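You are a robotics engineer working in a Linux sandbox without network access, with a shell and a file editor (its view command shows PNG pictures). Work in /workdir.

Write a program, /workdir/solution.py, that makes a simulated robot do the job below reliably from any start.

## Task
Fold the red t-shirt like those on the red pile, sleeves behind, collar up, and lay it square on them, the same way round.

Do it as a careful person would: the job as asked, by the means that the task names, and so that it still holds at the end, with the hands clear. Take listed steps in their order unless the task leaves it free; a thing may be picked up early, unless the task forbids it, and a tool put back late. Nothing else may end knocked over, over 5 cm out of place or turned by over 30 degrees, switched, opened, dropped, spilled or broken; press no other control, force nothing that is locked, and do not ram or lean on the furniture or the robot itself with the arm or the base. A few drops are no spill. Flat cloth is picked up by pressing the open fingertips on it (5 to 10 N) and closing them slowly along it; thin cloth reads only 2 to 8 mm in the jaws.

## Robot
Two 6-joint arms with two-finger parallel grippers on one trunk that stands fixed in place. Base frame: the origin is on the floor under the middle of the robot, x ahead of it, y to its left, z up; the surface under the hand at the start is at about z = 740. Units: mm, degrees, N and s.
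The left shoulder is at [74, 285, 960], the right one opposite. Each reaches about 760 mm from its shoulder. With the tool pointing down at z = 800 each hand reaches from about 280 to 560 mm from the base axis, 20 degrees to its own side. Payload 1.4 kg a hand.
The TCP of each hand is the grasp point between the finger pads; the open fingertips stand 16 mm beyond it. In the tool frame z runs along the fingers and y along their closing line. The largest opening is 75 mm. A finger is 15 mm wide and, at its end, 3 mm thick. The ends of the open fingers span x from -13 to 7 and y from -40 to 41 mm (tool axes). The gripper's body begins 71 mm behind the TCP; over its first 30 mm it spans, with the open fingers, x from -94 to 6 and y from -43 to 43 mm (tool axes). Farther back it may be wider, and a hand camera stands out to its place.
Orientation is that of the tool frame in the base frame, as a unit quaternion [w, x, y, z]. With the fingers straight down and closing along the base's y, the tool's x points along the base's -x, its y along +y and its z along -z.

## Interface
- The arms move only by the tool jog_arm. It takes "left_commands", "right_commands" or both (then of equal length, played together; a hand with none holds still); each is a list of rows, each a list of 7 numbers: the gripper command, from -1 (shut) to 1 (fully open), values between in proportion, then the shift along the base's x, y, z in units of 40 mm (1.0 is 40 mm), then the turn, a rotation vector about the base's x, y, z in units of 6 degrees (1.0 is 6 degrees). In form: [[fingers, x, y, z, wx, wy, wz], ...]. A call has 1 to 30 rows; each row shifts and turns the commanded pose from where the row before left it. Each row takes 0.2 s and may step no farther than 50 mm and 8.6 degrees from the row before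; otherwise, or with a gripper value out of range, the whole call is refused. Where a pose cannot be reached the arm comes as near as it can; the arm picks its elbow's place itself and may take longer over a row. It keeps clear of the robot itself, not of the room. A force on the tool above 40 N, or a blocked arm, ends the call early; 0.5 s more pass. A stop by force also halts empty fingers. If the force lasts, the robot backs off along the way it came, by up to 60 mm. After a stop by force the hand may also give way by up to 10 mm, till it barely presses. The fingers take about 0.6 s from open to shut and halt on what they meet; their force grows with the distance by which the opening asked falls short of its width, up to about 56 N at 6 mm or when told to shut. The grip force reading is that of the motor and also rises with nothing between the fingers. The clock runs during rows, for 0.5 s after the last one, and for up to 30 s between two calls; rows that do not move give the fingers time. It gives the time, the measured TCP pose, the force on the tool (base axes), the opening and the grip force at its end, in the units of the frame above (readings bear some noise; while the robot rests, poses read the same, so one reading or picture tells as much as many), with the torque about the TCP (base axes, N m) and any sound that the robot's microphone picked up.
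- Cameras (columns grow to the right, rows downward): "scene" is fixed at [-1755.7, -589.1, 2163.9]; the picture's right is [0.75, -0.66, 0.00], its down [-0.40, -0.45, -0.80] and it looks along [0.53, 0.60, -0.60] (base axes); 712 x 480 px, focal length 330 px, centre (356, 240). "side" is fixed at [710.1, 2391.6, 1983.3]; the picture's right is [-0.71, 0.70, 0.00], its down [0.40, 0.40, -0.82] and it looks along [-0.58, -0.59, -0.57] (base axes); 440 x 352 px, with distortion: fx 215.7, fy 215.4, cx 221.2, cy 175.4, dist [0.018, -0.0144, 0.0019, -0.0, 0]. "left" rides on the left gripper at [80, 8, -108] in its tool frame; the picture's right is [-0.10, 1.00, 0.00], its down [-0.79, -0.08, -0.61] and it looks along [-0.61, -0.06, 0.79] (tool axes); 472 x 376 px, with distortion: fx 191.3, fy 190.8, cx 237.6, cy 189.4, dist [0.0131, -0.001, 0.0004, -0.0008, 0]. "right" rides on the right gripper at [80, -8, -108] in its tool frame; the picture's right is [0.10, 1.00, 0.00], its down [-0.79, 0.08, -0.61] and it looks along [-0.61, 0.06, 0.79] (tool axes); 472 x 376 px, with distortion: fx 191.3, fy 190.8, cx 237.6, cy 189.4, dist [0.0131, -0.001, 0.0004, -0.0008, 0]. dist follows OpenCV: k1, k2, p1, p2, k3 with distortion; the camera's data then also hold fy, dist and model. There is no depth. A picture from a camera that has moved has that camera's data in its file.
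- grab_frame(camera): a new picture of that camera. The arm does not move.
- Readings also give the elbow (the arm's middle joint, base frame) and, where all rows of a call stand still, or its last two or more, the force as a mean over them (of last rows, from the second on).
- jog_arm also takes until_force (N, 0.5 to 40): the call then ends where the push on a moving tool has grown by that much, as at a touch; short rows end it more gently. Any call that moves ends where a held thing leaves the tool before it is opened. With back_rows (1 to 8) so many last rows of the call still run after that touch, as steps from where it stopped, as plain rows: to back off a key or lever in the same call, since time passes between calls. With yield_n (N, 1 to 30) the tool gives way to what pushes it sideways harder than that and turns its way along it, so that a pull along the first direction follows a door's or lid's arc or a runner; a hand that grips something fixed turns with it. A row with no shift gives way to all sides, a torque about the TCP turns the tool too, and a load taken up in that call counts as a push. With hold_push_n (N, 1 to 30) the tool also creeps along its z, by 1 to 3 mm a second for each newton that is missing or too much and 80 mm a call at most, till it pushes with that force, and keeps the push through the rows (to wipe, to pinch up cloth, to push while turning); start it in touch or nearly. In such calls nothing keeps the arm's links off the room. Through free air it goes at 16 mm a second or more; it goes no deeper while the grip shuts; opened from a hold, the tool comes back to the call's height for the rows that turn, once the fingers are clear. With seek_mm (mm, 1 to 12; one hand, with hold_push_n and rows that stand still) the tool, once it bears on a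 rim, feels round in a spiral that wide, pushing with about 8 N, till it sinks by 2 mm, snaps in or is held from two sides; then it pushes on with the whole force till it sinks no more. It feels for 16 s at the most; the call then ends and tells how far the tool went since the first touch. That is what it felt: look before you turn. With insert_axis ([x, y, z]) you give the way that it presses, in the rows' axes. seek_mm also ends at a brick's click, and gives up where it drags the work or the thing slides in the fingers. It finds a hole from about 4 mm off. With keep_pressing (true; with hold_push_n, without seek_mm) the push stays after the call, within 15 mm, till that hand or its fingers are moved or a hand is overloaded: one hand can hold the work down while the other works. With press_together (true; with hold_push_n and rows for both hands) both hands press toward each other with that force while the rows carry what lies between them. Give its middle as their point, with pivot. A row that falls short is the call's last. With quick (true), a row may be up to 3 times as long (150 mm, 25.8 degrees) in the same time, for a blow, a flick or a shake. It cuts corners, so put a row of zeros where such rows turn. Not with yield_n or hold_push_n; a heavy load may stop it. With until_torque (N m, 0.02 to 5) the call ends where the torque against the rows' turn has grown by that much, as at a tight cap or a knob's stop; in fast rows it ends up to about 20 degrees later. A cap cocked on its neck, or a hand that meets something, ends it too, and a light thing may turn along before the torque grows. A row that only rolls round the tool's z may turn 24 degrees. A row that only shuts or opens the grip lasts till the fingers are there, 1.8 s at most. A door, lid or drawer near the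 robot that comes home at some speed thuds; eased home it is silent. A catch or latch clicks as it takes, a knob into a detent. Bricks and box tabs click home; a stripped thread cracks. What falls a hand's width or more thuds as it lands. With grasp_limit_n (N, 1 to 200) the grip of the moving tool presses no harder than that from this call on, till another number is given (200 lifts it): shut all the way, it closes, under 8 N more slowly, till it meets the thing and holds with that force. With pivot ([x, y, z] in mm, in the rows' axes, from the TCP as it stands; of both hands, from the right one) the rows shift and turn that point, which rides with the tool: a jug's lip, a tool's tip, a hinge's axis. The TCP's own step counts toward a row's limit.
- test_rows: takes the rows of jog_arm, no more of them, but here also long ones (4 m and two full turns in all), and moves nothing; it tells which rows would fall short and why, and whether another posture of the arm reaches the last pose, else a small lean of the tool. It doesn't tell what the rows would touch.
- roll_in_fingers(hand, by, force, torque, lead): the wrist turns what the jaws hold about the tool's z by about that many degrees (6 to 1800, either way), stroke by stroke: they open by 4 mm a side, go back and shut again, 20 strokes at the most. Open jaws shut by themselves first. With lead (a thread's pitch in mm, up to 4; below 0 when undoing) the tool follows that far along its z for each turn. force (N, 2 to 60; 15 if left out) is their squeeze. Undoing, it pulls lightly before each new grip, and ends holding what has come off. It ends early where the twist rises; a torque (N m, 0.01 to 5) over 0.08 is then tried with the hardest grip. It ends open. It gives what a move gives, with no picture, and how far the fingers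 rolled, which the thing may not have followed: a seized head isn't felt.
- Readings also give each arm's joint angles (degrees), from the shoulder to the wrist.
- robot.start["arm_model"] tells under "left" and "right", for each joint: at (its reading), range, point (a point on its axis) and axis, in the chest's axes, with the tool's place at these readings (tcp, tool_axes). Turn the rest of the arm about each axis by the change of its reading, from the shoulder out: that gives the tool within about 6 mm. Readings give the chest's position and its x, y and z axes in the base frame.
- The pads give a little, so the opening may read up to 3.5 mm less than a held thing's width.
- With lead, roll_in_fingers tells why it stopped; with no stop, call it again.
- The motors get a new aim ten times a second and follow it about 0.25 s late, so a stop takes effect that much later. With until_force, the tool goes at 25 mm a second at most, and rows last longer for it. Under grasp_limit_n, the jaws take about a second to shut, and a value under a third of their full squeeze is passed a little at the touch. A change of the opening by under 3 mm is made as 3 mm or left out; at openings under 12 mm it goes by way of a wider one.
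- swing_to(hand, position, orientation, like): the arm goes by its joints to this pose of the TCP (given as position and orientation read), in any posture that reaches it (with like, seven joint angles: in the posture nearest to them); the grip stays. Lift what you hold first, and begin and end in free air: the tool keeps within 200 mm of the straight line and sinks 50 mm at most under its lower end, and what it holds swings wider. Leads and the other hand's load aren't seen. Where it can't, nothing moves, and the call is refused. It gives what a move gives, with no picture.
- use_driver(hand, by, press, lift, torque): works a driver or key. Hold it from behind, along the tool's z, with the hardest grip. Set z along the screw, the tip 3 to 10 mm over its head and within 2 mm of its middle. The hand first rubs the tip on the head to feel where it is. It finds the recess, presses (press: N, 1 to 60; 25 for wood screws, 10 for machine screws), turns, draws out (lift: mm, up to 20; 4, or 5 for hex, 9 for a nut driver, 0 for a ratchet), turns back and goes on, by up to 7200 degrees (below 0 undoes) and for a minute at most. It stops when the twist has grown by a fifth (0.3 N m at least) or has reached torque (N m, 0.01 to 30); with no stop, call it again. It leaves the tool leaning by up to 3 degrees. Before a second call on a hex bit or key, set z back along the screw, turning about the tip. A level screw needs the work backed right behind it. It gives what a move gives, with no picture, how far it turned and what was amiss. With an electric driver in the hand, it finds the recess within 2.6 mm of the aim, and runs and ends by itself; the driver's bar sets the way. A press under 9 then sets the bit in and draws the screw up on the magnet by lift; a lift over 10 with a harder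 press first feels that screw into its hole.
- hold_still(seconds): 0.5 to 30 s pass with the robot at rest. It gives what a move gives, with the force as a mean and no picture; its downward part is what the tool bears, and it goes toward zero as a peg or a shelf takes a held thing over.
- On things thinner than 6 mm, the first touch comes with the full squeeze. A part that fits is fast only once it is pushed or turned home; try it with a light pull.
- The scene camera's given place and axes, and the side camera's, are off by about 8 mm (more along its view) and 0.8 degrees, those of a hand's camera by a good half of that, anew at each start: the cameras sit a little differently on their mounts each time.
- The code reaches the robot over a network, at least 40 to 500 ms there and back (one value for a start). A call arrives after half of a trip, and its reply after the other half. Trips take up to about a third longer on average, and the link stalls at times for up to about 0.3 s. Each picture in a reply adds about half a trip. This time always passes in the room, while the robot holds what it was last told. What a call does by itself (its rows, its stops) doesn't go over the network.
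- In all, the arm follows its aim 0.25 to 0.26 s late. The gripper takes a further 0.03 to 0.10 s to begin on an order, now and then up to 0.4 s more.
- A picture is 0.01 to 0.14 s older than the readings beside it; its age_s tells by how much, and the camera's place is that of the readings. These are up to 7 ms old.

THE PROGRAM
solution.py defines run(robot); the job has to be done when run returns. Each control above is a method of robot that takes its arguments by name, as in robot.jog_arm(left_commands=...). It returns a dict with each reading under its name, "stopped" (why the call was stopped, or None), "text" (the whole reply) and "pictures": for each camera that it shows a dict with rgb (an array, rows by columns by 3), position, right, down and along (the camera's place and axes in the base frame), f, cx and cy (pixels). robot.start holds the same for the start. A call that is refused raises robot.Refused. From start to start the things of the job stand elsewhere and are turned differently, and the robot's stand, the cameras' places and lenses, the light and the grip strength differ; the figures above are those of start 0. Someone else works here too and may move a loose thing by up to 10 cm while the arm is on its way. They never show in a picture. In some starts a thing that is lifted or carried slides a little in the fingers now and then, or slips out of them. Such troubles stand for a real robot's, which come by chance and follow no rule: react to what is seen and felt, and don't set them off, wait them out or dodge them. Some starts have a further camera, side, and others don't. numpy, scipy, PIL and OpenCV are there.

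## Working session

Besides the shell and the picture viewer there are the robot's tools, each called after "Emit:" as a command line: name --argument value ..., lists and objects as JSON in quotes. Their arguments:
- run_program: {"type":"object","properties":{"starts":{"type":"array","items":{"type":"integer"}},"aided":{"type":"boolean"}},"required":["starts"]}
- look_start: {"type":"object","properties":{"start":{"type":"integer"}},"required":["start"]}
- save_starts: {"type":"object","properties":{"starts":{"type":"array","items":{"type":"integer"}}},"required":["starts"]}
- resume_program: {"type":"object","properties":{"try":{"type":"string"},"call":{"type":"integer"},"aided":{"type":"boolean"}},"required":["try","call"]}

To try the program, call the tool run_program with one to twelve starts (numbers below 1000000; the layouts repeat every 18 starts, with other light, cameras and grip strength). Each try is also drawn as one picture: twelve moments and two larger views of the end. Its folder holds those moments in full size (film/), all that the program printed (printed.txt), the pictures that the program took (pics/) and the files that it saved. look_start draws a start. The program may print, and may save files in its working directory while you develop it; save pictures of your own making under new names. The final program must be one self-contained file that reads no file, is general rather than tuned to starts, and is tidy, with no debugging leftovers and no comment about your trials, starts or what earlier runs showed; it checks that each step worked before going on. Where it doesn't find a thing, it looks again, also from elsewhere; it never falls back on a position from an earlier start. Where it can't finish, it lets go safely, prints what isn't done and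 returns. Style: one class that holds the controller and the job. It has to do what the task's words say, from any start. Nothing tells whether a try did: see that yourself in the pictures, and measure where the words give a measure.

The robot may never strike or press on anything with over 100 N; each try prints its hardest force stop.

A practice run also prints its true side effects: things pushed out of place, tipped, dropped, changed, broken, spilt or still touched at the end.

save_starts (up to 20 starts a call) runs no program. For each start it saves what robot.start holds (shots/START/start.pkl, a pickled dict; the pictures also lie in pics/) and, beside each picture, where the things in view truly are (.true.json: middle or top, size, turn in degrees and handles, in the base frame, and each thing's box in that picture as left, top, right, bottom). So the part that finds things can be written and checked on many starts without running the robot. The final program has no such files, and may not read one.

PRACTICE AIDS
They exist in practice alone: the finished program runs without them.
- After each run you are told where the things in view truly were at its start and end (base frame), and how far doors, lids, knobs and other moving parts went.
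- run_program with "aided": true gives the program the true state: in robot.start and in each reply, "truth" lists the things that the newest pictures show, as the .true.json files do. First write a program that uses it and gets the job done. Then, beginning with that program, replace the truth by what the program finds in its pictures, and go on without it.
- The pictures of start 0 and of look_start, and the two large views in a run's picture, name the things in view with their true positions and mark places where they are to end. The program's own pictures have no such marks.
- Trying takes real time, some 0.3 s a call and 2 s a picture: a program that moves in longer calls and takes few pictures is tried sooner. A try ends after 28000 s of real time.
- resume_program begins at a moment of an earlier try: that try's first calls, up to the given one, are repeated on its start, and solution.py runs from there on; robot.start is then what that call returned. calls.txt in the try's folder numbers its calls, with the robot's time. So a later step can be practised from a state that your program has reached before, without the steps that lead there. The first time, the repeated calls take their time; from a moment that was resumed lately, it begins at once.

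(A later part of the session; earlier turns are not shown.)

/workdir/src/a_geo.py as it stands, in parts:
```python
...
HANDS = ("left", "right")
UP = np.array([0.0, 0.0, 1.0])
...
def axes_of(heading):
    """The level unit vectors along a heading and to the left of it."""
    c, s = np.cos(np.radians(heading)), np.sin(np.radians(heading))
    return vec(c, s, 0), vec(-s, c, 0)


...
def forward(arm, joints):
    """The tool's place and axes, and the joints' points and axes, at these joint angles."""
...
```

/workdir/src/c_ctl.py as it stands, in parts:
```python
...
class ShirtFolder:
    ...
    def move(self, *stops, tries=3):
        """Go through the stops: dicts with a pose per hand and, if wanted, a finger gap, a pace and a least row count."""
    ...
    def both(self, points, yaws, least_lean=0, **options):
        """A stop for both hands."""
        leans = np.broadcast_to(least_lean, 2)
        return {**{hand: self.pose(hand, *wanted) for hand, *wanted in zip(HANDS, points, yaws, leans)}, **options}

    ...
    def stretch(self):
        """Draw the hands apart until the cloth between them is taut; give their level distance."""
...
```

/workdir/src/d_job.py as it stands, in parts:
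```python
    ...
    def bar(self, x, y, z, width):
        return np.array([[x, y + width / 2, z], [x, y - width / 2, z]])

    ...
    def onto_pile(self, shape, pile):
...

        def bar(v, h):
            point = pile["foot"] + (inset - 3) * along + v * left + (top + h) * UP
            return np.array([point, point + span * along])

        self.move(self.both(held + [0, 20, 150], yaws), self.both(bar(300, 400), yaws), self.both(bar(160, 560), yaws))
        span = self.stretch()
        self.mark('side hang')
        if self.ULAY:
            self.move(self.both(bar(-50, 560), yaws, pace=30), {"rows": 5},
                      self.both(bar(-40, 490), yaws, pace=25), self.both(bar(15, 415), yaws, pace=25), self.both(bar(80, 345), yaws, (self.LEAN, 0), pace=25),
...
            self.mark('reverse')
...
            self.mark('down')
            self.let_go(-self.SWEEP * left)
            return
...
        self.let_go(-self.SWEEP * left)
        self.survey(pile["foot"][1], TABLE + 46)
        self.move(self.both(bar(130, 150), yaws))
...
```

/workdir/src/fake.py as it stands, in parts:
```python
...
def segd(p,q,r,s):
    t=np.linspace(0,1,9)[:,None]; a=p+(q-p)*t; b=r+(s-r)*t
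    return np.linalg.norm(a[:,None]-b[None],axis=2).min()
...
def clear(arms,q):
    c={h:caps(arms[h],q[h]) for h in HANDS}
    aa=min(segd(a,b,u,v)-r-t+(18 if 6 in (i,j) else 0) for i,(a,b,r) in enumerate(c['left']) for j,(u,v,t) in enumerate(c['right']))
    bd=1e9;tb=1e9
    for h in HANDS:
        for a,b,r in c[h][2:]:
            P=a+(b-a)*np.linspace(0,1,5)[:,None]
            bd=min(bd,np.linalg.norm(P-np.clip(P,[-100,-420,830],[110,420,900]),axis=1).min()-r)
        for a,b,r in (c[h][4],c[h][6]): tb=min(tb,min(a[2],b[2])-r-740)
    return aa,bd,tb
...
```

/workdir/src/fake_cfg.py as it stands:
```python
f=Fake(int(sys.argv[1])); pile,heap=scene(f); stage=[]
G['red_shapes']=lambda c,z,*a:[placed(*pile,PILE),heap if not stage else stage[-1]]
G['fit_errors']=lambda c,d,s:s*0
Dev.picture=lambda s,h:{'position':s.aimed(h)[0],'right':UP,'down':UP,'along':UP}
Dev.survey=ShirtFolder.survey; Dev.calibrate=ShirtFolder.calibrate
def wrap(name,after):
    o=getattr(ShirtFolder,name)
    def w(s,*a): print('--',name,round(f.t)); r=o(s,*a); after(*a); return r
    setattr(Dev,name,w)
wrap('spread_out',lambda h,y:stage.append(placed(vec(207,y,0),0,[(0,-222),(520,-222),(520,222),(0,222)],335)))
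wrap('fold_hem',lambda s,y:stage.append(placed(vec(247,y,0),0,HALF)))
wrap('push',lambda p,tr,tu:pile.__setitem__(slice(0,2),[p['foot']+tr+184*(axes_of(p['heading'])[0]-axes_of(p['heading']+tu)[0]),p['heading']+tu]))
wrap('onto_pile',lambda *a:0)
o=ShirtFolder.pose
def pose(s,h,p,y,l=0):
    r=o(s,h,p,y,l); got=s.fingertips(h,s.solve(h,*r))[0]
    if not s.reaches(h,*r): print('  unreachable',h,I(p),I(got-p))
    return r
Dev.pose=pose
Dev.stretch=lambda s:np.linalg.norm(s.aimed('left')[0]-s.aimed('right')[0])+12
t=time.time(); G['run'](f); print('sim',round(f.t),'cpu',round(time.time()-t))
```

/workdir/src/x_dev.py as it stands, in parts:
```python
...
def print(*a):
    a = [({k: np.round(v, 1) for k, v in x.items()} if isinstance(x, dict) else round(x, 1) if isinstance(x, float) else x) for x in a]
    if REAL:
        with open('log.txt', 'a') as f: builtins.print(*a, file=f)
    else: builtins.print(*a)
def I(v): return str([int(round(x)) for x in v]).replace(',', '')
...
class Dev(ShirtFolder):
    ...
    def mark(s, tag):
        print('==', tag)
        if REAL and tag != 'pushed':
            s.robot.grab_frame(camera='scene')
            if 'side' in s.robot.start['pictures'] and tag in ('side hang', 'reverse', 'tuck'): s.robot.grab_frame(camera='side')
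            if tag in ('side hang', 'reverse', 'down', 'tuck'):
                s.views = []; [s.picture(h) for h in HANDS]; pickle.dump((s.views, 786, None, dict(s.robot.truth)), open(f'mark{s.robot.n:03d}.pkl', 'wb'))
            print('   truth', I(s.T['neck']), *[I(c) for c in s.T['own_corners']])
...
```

```bash
cd /workdir/src; python3 - <<'E'
p='fake.py'; s=open(p).read()
s=s.replace("aa=min(segd(a,b,u,v)-r-t+(18 if 6 in (i,j) else 0) for i,(a,b,r) in enumerate(c['left']) for j,(u,v,t) in enumerate(c['right']))",
"aa,i,j=min((segd(a,b,u,v)-r-t+(18 if 6 in (i,j) else 0),i,j) for i,(a,b,r) in enumerate(c['left']) for j,(u,v,t) in enumerate(c['right']))\n    N='base upper fore wrist body finger cam'.split()\n    if aa<20: print('     tight',round(aa),N[i],N[j],*[I(forward(arms[h],q[h])[0])+I([np.degrees(np.arccos(-forward(arms[h],q[h])[1][2,2]))]) for h in HANDS])")
open(p,'w').write(s)
E
python3 fake.py 10 | sed -n '/onto_pile/,/saved laid/p'
```

```text
-- onto_pile 109
   BOX {'heading': 0.0, 'foot': array([247., 240.,   0.]), 'width': 444.0, 'length': 349.1} [[596.1 308.7]
 [596.1 171.2]] weft 0.0 warp 0.0
   side [261.   99.6   0. ] [507.9  99.9   0. ] 349.1 0.1
[12: arm 51 body 56 table 121 dq 24] [261 100 826] [502 96 827]
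   pinch at [261 100 740][15 0] [508 100 743][30 25]
== side hang
     tight 8 finger fore [273 -195 1344][83] [521 -225 1345][82]
     tight -5 finger fore [272 -221 1343][85] [521 -251 1345][81]
     tight -5 finger fore [272 -221 1343][85] [521 -251 1345][81]
     tight -5 finger fore [272 -221 1343][85] [521 -251 1345][81]
     tight -5 finger fore [272 -221 1343][85] [521 -251 1345][81]
     tight -5 finger fore [272 -221 1343][85] [521 -251 1345][81]
     tight -5 finger fore [272 -221 1343][85] [521 -251 1345][81]
     tight 1 finger fore [273 -218 1321][80] [521 -247 1322][77]
     tight 9 finger fore [273 -215 1299][75] [522 -244 1300][74]
     tight 18 finger fore [273 -212 1277][70] [522 -241 1277][70]
[30: arm -5 body 209 table 337 dq 15] [283 -26 1068] [538 -54 1069]
== reverse
== down
[10: arm 49 body 21 table 80 dq 9] [246 -253 878] [532 -344 912]
== saved laid 50
```

```bash
cd /workdir/src; python3 - <<'E'
p='d_job.py'; s=open(p).read()
old=s[s.index("        def bar(v, h):"):s.index("            self.mark('reverse')")]
new='''        def bar(v, h, twist=0):
            middle = pile["foot"] + (inset - 3 + span / 2) * along + v * left + (top + h) * UP
            return middle + np.outer([-0.5, 0.5], span * axes_of(pile["heading"] - twist)[0])

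        self.move(self.both(held + [0, 20, 150], yaws), self.both(bar(310, 400, 10), yaws), self.both(bar(170, 540, 20), (15, 45)))
        span = self.stretch()
        self.mark('side hang')
        if self.ULAY:
            self.move(self.both(bar(-40, 545, 22), (15, 45), pace=30), {"rows": 5},
                      self.both(bar(-30, 490, 20), (15, 45), pace=25), self.both(bar(20, 415, 12), (15, 40), pace=25), self.both(bar(82, 345, 5), yaws, (self.LEAN, 0), pace=25),
                      self.both(bar(self.TURN[0], self.TURN[1]), yaws, (self.LEAN, 0), pace=20), {"rows": 3})
'''
s=s.replace(old,new); open(p,'w').write(s)
E
sh ../mk; for n in 9 10; do python3 fake.py $n | sed -n '/onto_pile/,/saved laid/p'; done
```

```text
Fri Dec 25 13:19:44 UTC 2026
-- onto_pile 113
   BOX {'heading': 0.0, 'foot': array([247., 240.,   0.]), 'width': 444.0, 'length': 349.1} [[596.1 308.7]
 [596.1 171.2]] weft 0.0 warp 0.0
   side [261.   99.6   0. ] [507.9  99.9   0. ] 349.1 0.1
[12: arm 51 body 56 table 121 dq 24] [261 100 826] [502 96 827]
   pinch at [261 100 740][15 0] [508 100 743][30 25]
== side hang
[28: arm 46 body 19 table 79 dq 11] [259 -309 807] [521 -333 812]
[10: arm 41 body 12 table 79 dq 9] [236 -262 878] [520 -353 912]
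[7: arm 510 body 166 table 229 dq 21] [258 330 1016] [254 -305 1046]
[9: arm 31 body 152 table 243 dq 13] [277 -55 948] [530 -71 947]
[2: arm 23 body 90 table 160 dq 8] [276 -70 865] [532 -84 866]
   pinch at [276 -70 779][10 0] [535 -84 780][15 10]
[13: arm 25 body 57 table 75 dq 6] [274 -66 780] [527 -86 781]
[14: arm 27 body 58 table 109 dq 7] [262 -254 1055] [524 -279 1059]
== tuck
[15: arm 31 body 47 table 111 dq 6] [274 -58 815] [538 -77 815]
== saved laid 60
-- onto_pile 109
   BOX {'heading': 0.0, 'foot': array([247., 240.,   0.]), 'width': 444.0, 'length': 349.1} [[596.1 308.7]
 [596.1 171.2]] weft 0.0 warp 0.0
   side [261.   99.6   0. ] [507.9  99.9   0. ] 349.1 0.1
[12: arm 51 body 56 table 121 dq 24] [261 100 826] [502 96 827]
   pinch at [261 100 740][15 0] [508 100 743][30 25]
== side hang
== reverse
== down
[10: arm 49 body 21 table 80 dq 9] [246 -253 878] [532 -344 912]
== saved laid 50
```

Emit:
run_program --starts '[0,9,10,3]' --aided true

```text
start 0: the program ran to its end; ended at 274 s after 155 calls; force stops 0; side effects: shirt pile was pushed out of place; picture: runs/022_start0/film.png
truly, at the start (base frame, mm): red t-shirt middle [386.0, -118.0, 756.0], its own corners (two of the hem, then the upper outer ends) [[383.0, 272.0, 743.0], [523.0, -69.0, 742.0], [523.0, -199.0, 741.0], [453.0, -269.0, 741.0]], the middle of its top edge [242.0, -311.0, 746.0], 33% lying open; folded red t-shirt middle [495.0, -555.0, 769.0], turned -88.0 degrees; folded red t-shirt middle [500.0, -550.0, 749.0], turned -90.0 degrees
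truly, at the end (base frame, mm): red t-shirt middle [504.0, -534.0, 792.0], its own corners (two of the hem, then the upper outer ends) [[433.0, -625.0, 782.0], [307.0, -429.0, 742.0], [620.0, -522.0, 801.0], [609.0, -516.0, 782.0]], the middle of its top edge [726.0, -465.0, 798.0], 29% lying open; folded red t-shirt middle [594.0, -532.0, 769.0], turned -82.0 degrees; folded red t-shirt middle [593.0, -525.0, 749.0], turned -81.0 degrees

start 9: the program ran to its end; ended at 235 s after 126 calls; force stops 0; side effects: shirt pile was pushed out of place; shirt pile was pushed out of place; shirt is still touched; picture: runs/022_start9/film.png
truly, at the start (base frame, mm): red t-shirt middle [493.0, -38.0, 756.0], its own corners (two of the hem, then the upper outer ends) [[562.0, 346.0, 743.0], [637.0, -15.0, 742.0], [613.0, -142.0, 741.0], [531.0, -199.0, 741.0]], the middle of its top edge [316.0, -201.0, 746.0], 32% lying open; folded red t-shirt middle [561.0, -520.0, 769.0], turned -91.0 degrees; folded red t-shirt middle [567.0, -519.0, 749.0], turned -94.0 degrees
truly, at the end (base frame, mm): red t-shirt middle [396.0, -252.0, 828.0], its own corners (two of the hem, then the upper outer ends) [[415.0, -133.0, 781.0], [522.0, -335.0, 766.0], [505.0, -261.0, 783.0], [255.0, -181.0, 764.0]], the middle of its top edge [562.0, -169.0, 791.0], 24% lying open; folded red t-shirt middle [490.0, -195.0, 749.0], turned -92.0 degrees; folded red t-shirt middle [467.0, -119.0, 769.0], turned -92.0 degrees

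start 10: the program ran to its end; ended at 309 s after 155 calls; force stops 1, the hardest at 44 N; side effects: shirt pile was pushed out of place; picture: runs/022_start10/film.png
truly, at the start (base frame, mm): red t-shirt middle [421.0, 18.0, 756.0], its own corners (two of the hem, then the upper outer ends) [[442.0, 407.0, 743.0], [561.0, 58.0, 742.0], [553.0, -71.0, 741.0], [479.0, -137.0, 741.0]], the middle of its top edge [265.0, -166.0, 746.0], 32% lying open; folded red t-shirt middle [486.0, -451.0, 769.0], turned -71.0 degrees; folded red t-shirt middle [486.0, -448.0, 749.0], turned -74.0 degrees
truly, at the end (base frame, mm): red t-shirt middle [462.0, -430.0, 791.0], its own corners (two of the hem, then the upper outer ends) [[332.0, -457.0, 758.0], [307.0, -401.0, 747.0], [544.0, -385.0, 784.0], [514.0, -443.0, 787.0]], the middle of its top edge [654.0, -366.0, 801.0], 26% lying open; folded red t-shirt middle [573.0, -413.0, 769.0], turned -72.0 degrees; folded red t-shirt middle [564.0, -412.0, 749.0], turned -71.0 degrees

start 3: the program ran to its end; ended at 165 s after 96 calls; force stops 0; side effects: shirt pile was pushed out of place; shirt is still touched; picture: runs/022_start3/film.png
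truly, at the start (base frame, mm): red t-shirt middle [391.0, 7.0, 756.0], its own corners (two of the hem, then the upper outer ends) [[357.0, 395.0, 743.0], [524.0, 67.0, 742.0], [534.0, -62.0, 741.0], [470.0, -138.0, 741.0]], the middle of its top edge [263.0, -197.0, 746.0], 32% lying open; folded red t-shirt middle [464.0, -454.0, 769.0], turned -88.0 degrees; folded red t-shirt middle [470.0, -449.0, 749.0], turned -91.0 degrees
truly, at the end (base frame, mm): red t-shirt middle [396.0, 242.0, 749.0], its own corners (two of the hem, then the upper outer ends) [[481.0, 481.0, 742.0], [479.0, 44.0, 746.0], [439.0, -8.0, 741.0], [485.0, 529.0, 759.0]], the middle of its top edge [592.0, 237.0, 742.0], 51% lying open; folded red t-shirt middle [473.0, -195.0, 769.0], turned -91.0 degrees; folded red t-shirt middle [478.0, -200.0, 749.0], turned -94.0 degrees
```

```bash
cd /workdir; ls; ls runs | tail -12; wc -l src/*.py; cat mk
```

```text
dev
mk
pics
runs
shots
solution.py
src
start0
v
019_start3
019_start8
020_start0
020_start10
020_start3
020_start9
021_start0
021_start3
022_start0
022_start10
022_start3
022_start9
  216 src/a_geo.py
  155 src/b_see.py
  225 src/c_ctl.py
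  167 src/d_job.py
   23 src/dv.py
   55 src/fake.py
   21 src/fake_cfg.py
   17 src/show.py
   14 src/t1.py
   27 src/t2.py
    7 src/t3.py
   17 src/t4.py
   16 src/t5.py
   16 src/t_cal.py
   60 src/x_dev.py
    5 src/y_cfg.py
 1041 total
cd /workdir/src; cat a_geo.py b_see.py c_ctl.py d_job.py x_dev.py y_cfg.py > ../solution.py; date
```

```bash
cd /workdir/src; cat d_job.py x_dev.py y_cfg.py
```

```text
    def survey(self, y, height, span=(-np.inf, np.inf)):
        """The red shape around this y, from three views of the nearer hand."""
        hand, other = HANDS if y > 0 else HANDS[::-1]
        side = np.sign(y)
        self.move({other: self.view_pose(other, 260, -side * 330, 1000)})
        places = [(255, side * np.clip(abs(y) + shift, 60, 540), 1030, 0, 3) for shift in (120, -120)] + [(408, y, 1090, 0, 28)]
        shapes = red_shapes([self.look(**{hand: place})[0] for place in places], height, span)
        return min(shapes, key=lambda shape: abs(shape["area"][:, 1].mean() - y))

    def bar(self, x, y, z, width):
        return np.array([[x, y + width / 2, z], [x, y - width / 2, z]])

    def spread_out(self, heap, y):
        (tip, hem, seam), (corner, hem2, seam2) = hem_corners(heap)
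        points = [at_height(tip + 10 * hem + 25 * seam, TABLE), at_height(corner + 25 * hem2 + 11 * seam2, TABLE)]
        yaws = vec(heading_of(seam) + 90, heading_of(hem2) - 90)
        held = self.pinch(self.hover(points, yaws, 40))
        drop = np.array([-self.SHEAR * UP, 0 * UP])
        self.move(self.both(held + [[0, -20, 150], [-40, -40, 150]], yaws + [20, 0]), self.both(self.bar(430, y, 1050, 350), (60, 10)),
                  self.both(self.bar(400, y, 1440, 390) + drop, (80, 0), 90))
        width = self.stretch()
        self.mark('hang')
        stops = [self.both(self.bar(x, y, z, width) + drop, (80, 0), 100, pace=30) for x, z in ((520, 1430), (620, 1405), (670, 1350), (700, 1290))]
        self.move(*stops, {"rows": 2})
        ends = self.bar(225, y, TABLE + 15, width) + [[self.SHEAR, 0, 0], [0, 0, 0]]
        self.move(*self.laying(ends, vec(-1, 0, 0), (490 - self.SHEAR, 490), (80, 0))[1:])
        self.let_go()

    def fold_hem(self, shape, y):
        weft = print_lines(shape, 90) - 90
        along, left = axes_of(0.5 * weft)
        middle = at_height(shape["print"].mean(0), TABLE)
        middle += (np.percentile(shape["print"] @ along[:2], 3) - middle @ along - self.D) * along
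        print('   weft', weft, 'warp', print_lines(shape, 0))
        low, high = extent(shape, middle, left)
        print('   T1', middle, low, high, rectangle(shape))
        held = self.pinch(self.hover([middle + (high - 16) * left, middle + (low + 16) * left], (90, 90), 40))
        width = np.linalg.norm(held[0] - held[1])
        self.move(self.both(held + [0, 0, 160], (90, 90)), self.both(self.bar(540, y - 40, 1150, max(width, 395)), (80, 90)))
        width = self.stretch()
        self.mark('T1 hang')
        stops = self.laying(self.bar(262, y, TABLE + 12, width), vec(-1, 0, 0), (360, 360), (80, 90))
        self.move(self.shifted({h: stops[0][h] for h in HANDS}, 20 * UP, pace=25), {"rows": 4}, *stops[1:])
        self.let_go()

    def pushing_poses(self, contacts, side):
        """Poses with both fingertips low against the pile's side at these (point, heading), and the fingers' gap."""
        options = [(ahead, aside) for ahead in range(0, 50, 4) for aside in range(0, 31, 6)]
        for ahead, aside in sorted(options, key=lambda option: option[0] + 1.5 * option[1]):
            gap, poses = np.clip(8 / np.sin(np.radians(ahead + 0.1)), 14, 64), []
            for point, heading in contacts:
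                along, left = axes_of(heading)
                axes = rotation(-np.radians(aside) * along) @ rotation(-np.radians(ahead) * left) @ tool_axes(heading - 90 * side)
                lowest = min((axes @ [x, y * (gap / 2 + 3), 0])[2] for x in (-13, 7) for y in (-1, 1))
                poses.append((at_height(point - 7 * axes[:, 0], TABLE - lowest), axes))
            if all(self.reaches("right", *pose, 0.03 if side > 0 else 0.2) for pose in (poses[0], poses[-1])):
                print('   lean', ahead, aside, gap)
                return poses, gap
        raise RuntimeError("the right hand cannot reach the side of the pile")

    def push(self, pile, travel, turn):
        begin = pile["foot"] + 184 * axes_of(pile["heading"])[0]
        along, left = axes_of(pile["heading"] + turn / 2)
        side = np.sign(travel @ left)
        offset = np.clip(-(travel @ along) / abs(travel @ left) * 140 + 125 ** 2 * np.radians(turn) / (travel @ left), -100, 100)
        print('   push', begin, travel, turn, offset)

        def contact(share, clear):
            heading = pile["heading"] + share * turn
            along, left = axes_of(heading)
            return begin + share * travel + offset * along - side * clear * left, heading

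        poses, gap = self.pushing_poses([contact(0, 175)] + [contact(share, 132) for share in (0, 0.25, 0.5, 0.75, 1)] + [contact(1, 160)], side)
        stops = [{"right": pose, "pace": 20} for pose in poses]
        self.move({"right": (poses[0][0] + 110 * UP, poses[0][1]), "gap": gap}, *stops[:-1], {"rows": 1})
        self.mark('pushed')
        self.move(stops[-1], {"right": (poses[-1][0] + 110 * UP, poses[-1][1])})

    def move_pile(self, pile, foot, heading, top):
        for _ in range(6):
            along, left = axes_of(pile["heading"])
            travel = foot + 184 * axes_of(heading)[0] - pile["foot"] - 184 * along
            sideways = abs(travel @ left)
            if sideways < 20:
                break
            share = 1 / np.ceil(sideways / 170)
            travel = travel @ left * left + np.clip(1.3 * travel @ along, -0.5 * sideways, 0.5 * sideways) * along
            self.push(pile, share * travel, np.clip(share * (heading - pile["heading"]), -sideways / 8, sideways / 8))
            pile = self.find_pile(pile["foot"][1] + share * travel[1], top, pile["width"])
        return pile

    def find_pile(self, y, top=TABLE + 36, width=None):
        pile = rectangle(self.survey(y, top, (-np.inf, y + 200)))
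        print('   PILE', pile)
        if width:
            pile["foot"] += (width - pile["width"]) / 2 * axes_of(pile["heading"])[1]
            pile["width"] = width
        return pile

    def onto_pile(self, shape, pile):
        box = rectangle(shape)
        along, left = axes_of(box["heading"])
        tips = collar_tips(shape, along, left)
        print('   BOX', box, tips, 'weft', print_lines(shape, 90) - 90, 'warp', print_lines(shape, 0))
        collar = at_height(tips.mean(0), 0) if tips is not None else at_height(np.add(self.T['neck'], 15 * along), 0)
        chest = at_height(shape["print"].mean(0), 0)
        axis, across = axes_of(heading_of(collar - chest))
        length = (collar - box["foot"]) @ along
        side = chest - self.HALF * across
        near, far = (side + (distance - (side - box["foot"]) @ along) / (axis @ along) * axis for distance in (14, 610 - length))
        print('   side', near, far, length, heading_of(axis))
        held = self.pinch(self.hover([at_height(near, TABLE), at_height(far, TABLE)], (15, 30), 38))
        span = np.linalg.norm(held[1] - held[0])
        inset = (held[0] - box["foot"]) @ along
        along, left = axes_of(pile["heading"])
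        top, yaws = TABLE + 42, (15, 25)

        def bar(v, h, twist=0):
            middle = pile["foot"] + (inset - 3 + span / 2) * along + v * left + (top + h) * UP
            return middle + np.outer([-0.5, 0.5], span * axes_of(pile["heading"] - twist)[0])

        self.move(self.both(held + [0, 20, 150], yaws), self.both(bar(310, 400, 10), yaws), self.both(bar(170, 540, 20), (15, 45)))
        span = self.stretch()
        self.mark('side hang')
        if self.ULAY:
            self.move(self.both(bar(-40, 545, 22), (15, 45), pace=30), {"rows": 5},
                      self.both(bar(-30, 490, 20), (15, 45), pace=25), self.both(bar(20, 415, 12), (15, 40), pace=25), self.both(bar(82, 345, 5), yaws, (self.LEAN, 0), pace=25),
                      self.both(bar(self.TURN[0], self.TURN[1]), yaws, (self.LEAN, 0), pace=20), {"rows": 3})
            self.mark('reverse')
            self.move(*self.laying(bar(-125, 14), -left, (self.TURN[1] - 14,) * 2, yaws, (self.LEAN, 0))[1:])
            self.mark('down')
            self.let_go(-self.SWEEP * left)
            return
        self.move(*self.laying(bar(-135, 14), -left, (365, 365), yaws, (self.LEAN, 0))[1:])
        self.let_go(-self.SWEEP * left)
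        self.survey(pile["foot"][1], TABLE + 46)
        self.move(self.both(bar(130, 150), yaws))
        held = self.pinch(self.hover(bar(115, -3), (10, 15), 32))
        span = np.linalg.norm(held[1] - held[0]) + 8
        self.move(self.both(bar(85, 115), yaws, (15, 0)), self.both(bar(10, 215), yaws, (35, 0)), self.both(bar(-80, 262), yaws, (45, 0), pace=30), {"rows": 3})
        self.mark('tuck')
        self.move(self.both(bar(-70, 235), yaws, (45, 0), pace=25), self.both(bar(95, 60), yaws, (20, 0), pace=30), self.both(bar(124, 18), yaws, (15, 0), pace=15))
        self.let_go()

    def job(self):
        cameras = self.calibrate()
        shapes = red_shapes(cameras, TABLE + 4)
        heap = max(shapes, key=lambda shape: shape["area"][:, 1].mean())
        home = rectangle(min(red_shapes(cameras, TABLE + 36), key=lambda shape: shape["area"][:, 1].mean()))
        print('   HOME', home)
        y = max(90, home["foot"][1] + 137 + 340 * max(0, np.sin(np.radians(home["heading"]))) + 310)
        self.spread_out(heap, y)
        self.save('spread', home=home, y=y)
        self.fold_hem(self.survey(y, TABLE + 5), 240)
        self.save('T1', home=home)
        pile = home = self.find_pile(home["foot"][1])
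        pile = self.move_pile(pile, vec(275, -185, 0), -3, TABLE + 36)
        shape = self.survey(240, TABLE + 10, (pile["foot"][1] + 150, np.inf))
        self.save('pushed', home=home, pile=pile, shape=shape)
        self.finish(home, pile, shape)

    def finish(self, home, pile, shape):
        self.onto_pile(shape, pile)
        self.save('laid', home=home, pile=pile)
        self.survey(-200, TABLE + 50)
        self.move_pile(pile, home["foot"], home["heading"], TABLE + 50)


import os, pickle, time, builtins, traceback
np.set_printoptions(precision=1, suppress=True, linewidth=200, legacy='1.25')
REAL = os.getcwd().startswith('/workdir/runs')
START = int(os.getcwd().split('start')[-1].split('_')[0]) if REAL else int(os.environ.get('S', 0))
def print(*a):
    a = [({k: np.round(v, 1) for k, v in x.items()} if isinstance(x, dict) else round(x, 1) if isinstance(x, float) else x) for x in a]
    if REAL:
        with open('log.txt', 'a') as f: builtins.print(*a, file=f)
    else: builtins.print(*a)
def I(v): return str([int(round(x)) for x in v]).replace(',', '')
class Spy:
    def __init__(s, r): s.r = r; s.n = 0; s.start = r.start; s.truth = {}
    def __getattr__(s, name):
        def call(**kw):
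            s.n += 1; out = getattr(s.r, name)(**kw)
            for t in out.get('truth', []): s.truth[(t['name'][0], t['centre'][2] > 760 and 'size' in t and 'neck' not in t)] = t
            return out
        return call
class Dev(ShirtFolder):
    def __init__(s, robot):
        super().__init__(Spy(robot)); s.t0 = time.time(); s.views = []
    @property
    def T(s): return s.robot.truth[('r', False)]
    def jog(s, rows):
        super().jog(rows); L = s.state
        extra = [l for l in L['text'].split('\n') if l and not l.startswith(('time', 'left_', 'right_', 'chest')) and 'joints allow' not in l]
        if REAL and (s.holding or extra or L['stopped'] or min(s.gaps.values()) == 0 or s.fingertips('right')[0][2] < 770):
            print(f"#{s.robot.n} {time.time() - s.t0:.0f}s t{L['time']}", L['stopped'] or '', *[f"{h[0]}{I(s.fingertips(h)[0])} e{I(s.lag(h))} w{L[h + '_gripper_width']}" for h in rows[0]], *extra)
    def mark(s, tag):
        print('==', tag)
        if REAL and tag != 'pushed':
            s.robot.grab_frame(camera='scene')
            if 'side' in s.robot.start['pictures'] and tag in ('side hang', 'reverse', 'tuck'): s.robot.grab_frame(camera='side')
            if tag in ('side hang', 'reverse', 'down', 'tuck'):
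                s.views = []; [s.picture(h) for h in HANDS]; pickle.dump((s.views, 786, None, dict(s.robot.truth)), open(f'mark{s.robot.n:03d}.pkl', 'wb'))
            print('   truth', I(s.T['neck']), *[I(c) for c in s.T['own_corners']])
    def survey(s, y, height, *a):
        s.views = []; out = super().survey(y, height, *a)
        pickle.dump((s.views, height, out, dict(s.robot.truth)), open(f'view{s.robot.n:03d}.pkl', 'wb'))
        print(f'   view{s.robot.n:03d}', *[(I(t['neck']) + ' '.join(I(c) for c in t['own_corners']) + f" open {t['lies_open']} top {t['top_z']}") if 'neck' in t else (I(t['centre']), t['yaw'] + 90) for t in s.robot.truth.values()])
        return out
    def picture(s, hand):
        c = super().picture(hand); s.views.append(c); return c
    def calibrate(s):
        c = super().calibrate(); pickle.dump((c, 744, None, dict(s.robot.truth)), open('view000.pkl', 'wb'))
        print('   cal', *[np.r_[np.degrees(e[:6]), e[21:]] for e in s.errors.values()]); return c
    def pinch(s, poses):
        print('   pinch at', *[I(p) + I([heading_of(-R[:, 0]), np.degrees(np.arccos(-R[2, 2]))]) for p, R in poses.values()])
        if REAL:
            s.views = []; [s.picture(h) for h in poses]; pickle.dump((s.views, 744, poses, dict(s.robot.truth)), open(f'hover{s.robot.n:03d}.pkl', 'wb'))
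        return super().pinch(poses)
    def save(s, tag, **kw):
        print('== saved', tag, s.robot.n)
        if REAL: pickle.dump(dict(kw, errors=s.errors, arms=s.arms, n=s.robot.n), open(f'state_{tag}.pkl', 'wb'))
def run(robot):
    d = Dev(robot); configure(d)
    try: d.job()
    except Exception: print(traceback.format_exc())
def configure(d):
    d.D, d.SHEAR, d.HALF, d.TURN = 62, 60, 140, (150, 275)
    d.ULAY = START in (3, 10, 0)
    d.SWEEP = 0 if START in (0,) else 20
    d.LEAN = 45
```

```bash
cd /workdir/src; cat c_ctl.py
```

```text
# ------------------------------------------------------ controller and job

class ShirtFolder:
    """Moves both hands, measures what the hand cameras see, and does the job step by step."""

    def __init__(self, robot):
        self.robot, self.state = robot, robot.start
        self.arms = {hand: read_arm(robot.start, hand) for hand in HANDS}
        self.errors = {hand: np.zeros(24) for hand in HANDS}
        self.gaps = {hand: self.state[f"{hand}_gripper_width"] for hand in HANDS}
        self.holding, self.sent, self.aims = (), {}, {}
        self.start_from_readings()

    # ---- readings

    def joints(self, hand):
        return np.radians(self.state[f"{hand}_joint angles"])[JOINTS]

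    def joint_error(self, hand, joints):
        return joint_errors(self.arms[hand], joints) @ self.errors[hand][:18]

    def start_from_readings(self):
        for hand in HANDS:
            turn = Rotation.from_quat(np.roll(self.state[f"{hand}_orientation"], -1))
            self.sent[hand] = np.array(self.state[f"{hand}_position"]), turn.as_matrix()
            self.aims[hand] = self.joints(hand) + self.joint_error(hand, self.joints(hand))

    def fingertips(self, hand, joints=None):
        """Where the fingertips are at these true joint angles (left out: now), and the tool's axes."""
        if joints is None:
            joints = self.joints(hand) + self.joint_error(hand, self.joints(hand))
        place, axes = forward(self.arms[hand], joints)[:2]
        return place + FINGERTIP * axes[:, 2], axes

    def aimed(self, hand):
        return self.fingertips(hand, self.aims[hand])

    def lag(self, hand):
        return np.array(self.state[f"{hand}_position"]) - self.sent[hand][0]

    def has_cloth(self, hand):
        return 0.5 < self.state[f"{hand}_gripper_width"] < 15

    # ---- poses

    def solve(self, hand, point, axes, joints=None):
        if joints is None:
            joints = np.radians([-self.bearing(hand, point), 20, 90, 50, 90, 0])
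        return inverse(self.arms[hand], point - FINGERTIP * axes[:, 2], axes, joints)

    def reaches(self, hand, point, axes, slack=0.03):
        got, got_axes = self.fingertips(hand, self.solve(hand, point, axes))
        return np.linalg.norm(got - point) < 1 and np.linalg.norm(rotation_vector(got_axes @ axes.T)) < slack

    def bearing(self, hand, point):
        return heading_of(point - self.arms[hand]["points"][0])

    def pose(self, hand, point, yaw, least_lean=0):
        """A pose with the fingertips at the point, leant away from the shoulder as little as it takes."""
        point = np.asarray(point, float)
        for lean in range(least_lean, 126, 5):
            axes = tool_axes(yaw, lean, self.bearing(hand, point))
            if self.reaches(hand, point, axes):
                break
        return point, axes

    def pinch_pose(self, hand, point, yaw):
        """A pose with both fingertips on the surface at the point, as near to upright and to the yaw as it can be."""
        off = self.bearing(hand, point) - yaw
        options = [(lean, share * off) for lean in range(0, 70, 5) for share in (0, 0.15, 0.3, 0.5, 0.75, 1)]
        for lean, swing in sorted(options, key=lambda option: option[0] + abs(option[1])):
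            tip, axes = point + 7 * np.sin(np.radians(lean)) * UP, tool_axes(yaw + swing, lean)
            if self.reaches(hand, tip - 15 * UP, axes) and self.reaches(hand, tip + 20 * UP, axes):
                return tip, axes
        raise RuntimeError(f"the {hand} hand cannot reach the cloth at {point.round()}")

    # ---- motion

    def plan(self, stop, hands):
        """Rows of true joint angles and finger gaps that lead from the last aim to a stop."""
        pace, begin = stop.get("pace", 45), {hand: self.aimed(hand) for hand in hands}
        goal, count = dict(begin), stop.get("rows", 1)
        for hand in set(hands) & set(stop):
            goal[hand] = self.fingertips(hand, self.solve(hand, *stop[hand]))
        shifts = {hand: (goal[hand][0] - begin[hand][0], rotation_vector(goal[hand][1] @ begin[hand][1].T)) for hand in hands}
        for shift, turn in shifts.values():
            count = max(count, int(np.ceil(max(np.linalg.norm(shift) / pace, np.degrees(np.linalg.norm(turn)) / 7.5))))
        rows = [{} for _ in range(count)]
        for hand, (shift, turn) in shifts.items():
            gaps = np.linspace(self.gaps[hand], stop.get("gap", self.gaps[hand]) if hand in stop else self.gaps[hand], count + 1)
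            for n, row in enumerate(rows, 1):
                if hand in stop:
                    self.aims[hand] = self.solve(hand, begin[hand][0] + shift * n / count,
                                                 rotation(turn * n / count) @ begin[hand][1], self.aims[hand])
                row[hand] = self.aims[hand], gaps[n]
            self.gaps[hand] = gaps[-1]
        return rows

    def commands(self, row):
        """The jog_arm rows (mostly one) that take the commanded poses to a planned row."""
        steps = {}
        for hand, (joints, gap) in row.items():
            place, axes = forward(self.arms[hand], joints - self.joint_error(hand, joints))[:2]
            turn = np.degrees(rotation_vector(axes @ self.sent[hand][1].T))
            steps[hand], self.sent[hand] = (gap / 37.5 - 1, place - self.sent[hand][0], turn), (place, axes)
        count = 1 + int(max(max(np.linalg.norm(shift) / 49.5, np.linalg.norm(turn) / 8.5) for _, shift, turn in steps.values()))
        return [{hand: [min(grip, 1.0), *(shift / 40 / count), *(turn / 6 / count)]
                 for hand, (grip, shift, turn) in steps.items()}] * count

    def jog(self, rows):
        self.state = self.robot.jog_arm(**{f"{hand}_commands": [row[hand] for row in rows] for hand in rows[0]})

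    def move(self, *stops, tries=3):
        """Go through the stops: dicts with a pose per hand and, if wanted, a finger gap, a pace and a least row count."""
        hands = [hand for hand in HANDS if any(hand in stop for stop in stops)]
        track = [(number, row, command) for number, stop in enumerate(stops)
                 for row in self.plan(stop, hands) for command in self.commands(row)]
        for first in range(0, len(track), 30):
            part = track[first:first + 30]
            self.jog([command for _, _, command in part])
            cut_short = self.state["stopped"] or "out of reach" in self.state["text"]
            dropped = [hand for hand in self.holding if not self.has_cloth(hand)]
            if not cut_short and not dropped:
                continue
            self.start_from_readings()
            number, row, _ = min(part, key=lambda entry: sum(
                np.linalg.norm(self.fingertips(hand, joints)[0] - self.aimed(hand)[0])
                + abs(gap - self.state[f"{hand}_gripper_width"]) for hand, (joints, gap) in entry[1].items()))
            self.gaps.update({hand: gap for hand, (_, gap) in row.items()})
            if dropped:
                raise RuntimeError(f"the shirt slipped out of the {dropped[0]} hand")
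            if tries == 0:
                raise RuntimeError(f"the arms were stopped: {self.state['stopped'] or 'out of reach'}")
            rest = stops[number + (not self.state["stopped"]):]
            return self.move(*rest, tries=tries - 1) if rest else None

    def both(self, points, yaws, least_lean=0, **options):
        """A stop for both hands."""
        leans = np.broadcast_to(least_lean, 2)
        return {**{hand: self.pose(hand, *wanted) for hand, *wanted in zip(HANDS, points, yaws, leans)}, **options}

    def shifted(self, poses, by, **options):
        return {**{hand: (point + by, axes) for hand, (point, axes) in poses.items()}, **options}

    # ---- looking

    def picture(self, hand):
        camera = self.robot.grab_frame(camera=hand)["pictures"][hand]
        return corrected(camera, camera_errors(self.arms[hand], self.joints(hand), camera) @ self.errors[hand])

    def view_pose(self, hand, x, y, z=1050, yaw=0, lean=8):
        return vec(x, y, z), tool_axes(yaw, lean, self.bearing(hand, vec(x, y, z)) if yaw else 0)

    def look(self, **places):
        """Pictures from above the table, with the hands at these (x, y)."""
        self.move({**{hand: self.view_pose(hand, *place) for hand, place in places.items()}, "gap": 8})
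        return [self.picture(hand) for hand in places]

    def calibrate(self):
        """Find the joints' and the camera mounts' errors from views of the table; give those views."""
        views = [((282, 280), (282, -120)),
                 ((408, 280, 1096, 0, 28), (408, -120, 1096, 0, 28)),
                 ((520, 200, 865, -12, 15), (520, -200, 865, 12, 15)),
                 ((400, 200, 964, 80, 5), (400, -200, 964, -80, 5)),
                 ((400, 380, 844, -90, 0), (400, -200, 844, 90, 0)),
                 ((282, 130), (282, -400))]
        cameras, design = [], np.zeros((2 * len(views), 6, 48 + 12 * len(views)))
        for left, right in views:
            for side, camera in enumerate(self.look(left=left, right=right)):
                n, hand = len(cameras), HANDS[side]
                design[n, :, 24 * side:24 * side + 24] = camera_errors(self.arms[hand], self.joints(hand), camera)
                design[n, :, 48 + 6 * n:54 + 6 * n] = np.eye(6)
                cameras.append(camera)
        offsets, sag, backlash = [1.2, 0.7, 0.7, 1.5, 1.2, 2], [0.01, 0.05, 0.1, 0.5, 0.5, 0.5], [0.01, 0.1, 0.1, 0.4, 0.4, 0.4]
        per_arm = np.r_[np.radians(offsets + sag + backlash + [0.3] * 3), [2.5] * 3]
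        per_picture = np.r_[np.radians([0.15] * 3), [1.0] * 3]
        terms = fit_errors(cameras, design, np.r_[np.tile(per_arm, 2), np.tile(per_picture, len(cameras))])
        for side, hand in enumerate(HANDS):
            self.errors[hand] = terms[24 * side:24 * side + 24]
            self.aims[hand] = self.aims[hand] + self.joint_error(hand, self.aims[hand])
        return [corrected(camera, rows @ terms) for camera, rows in zip(cameras, design)]

    # ---- handling cloth

    def hover(self, points, yaws, gap):
        """Bring the open fingers over the points; give the poses at which they touch."""
        poses = {hand: self.pinch_pose(hand, point, yaw) for hand, point, yaw in zip(HANDS, points, yaws)}
        self.move(self.shifted(poses, 70 * UP, gap=gap))
        return poses

    def pinch(self, poses):
        """Press the open fingertips on the cloth and close them slowly; give the points that they hold."""
        poses = {hand: (point - 5 * axes_of(self.bearing(hand, point))[0], axes) for hand, (point, axes) in poses.items()}
        self.move(self.shifted(poses, 8 * UP, pace=35), self.shifted(poses, -12 * UP, rows=2), self.shifted(poses, -13 * UP),
                  self.shifted(poses, -15 * UP, gap=0, rows=6), {"rows": 2})
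        if not all(self.has_cloth(hand) for hand in poses):
            raise RuntimeError("the fingers did not get hold of the cloth")
        self.holding = tuple(poses)
        return np.array([self.fingertips(hand)[0] for hand in poses])

    def stretch(self):
        """Draw the hands apart until the cloth between them is taut; give their level distance."""
        poses = {hand: self.aimed(hand) for hand in HANDS}
        way = unit(at_height(poses["left"][0] - poses["right"][0], 0))
        for extra in range(6, 50, 6):
            self.move({hand: (point + sign * extra * way, axes) for sign, (hand, (point, axes)) in zip((1, -1), poses.items())})
            if (self.lag("left") - self.lag("right")) @ way < -11:
                break
        return (self.fingertips("left")[0] - self.fingertips("right")[0]) @ way

    def laying(self, ends, way, lengths, yaws, least_lean=0):
        """Stops that lay hanging cloth of these lengths flat while the hands travel this way to the end points."""
        stops = []
        for share in (0, 0.15, 0.35, 0.6, 0.8, 0.93, 1):
            points = [end - (1 - share) * length * way + length * (1 - share ** 1.15) ** (1 / 1.15) * UP
                      for end, length in zip(ends, lengths)]
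            stops.append(self.both(points, yaws, least_lean, pace=30 if share < 0.9 else 18))
        return stops

    def let_go(self, sweep=0 * UP):
        poses, self.holding = {hand: self.aimed(hand) for hand in HANDS}, ()
        back = [{hand: (point + sweep - by * axes[:, 2], axes) for hand, (point, axes) in poses.items()} for by in (0, 30, 100)]
        self.move({**poses, "gap": 24}, {"rows": 2}, {**back[0], "pace": 10}, {**back[1], "pace": 20}, back[2])
```

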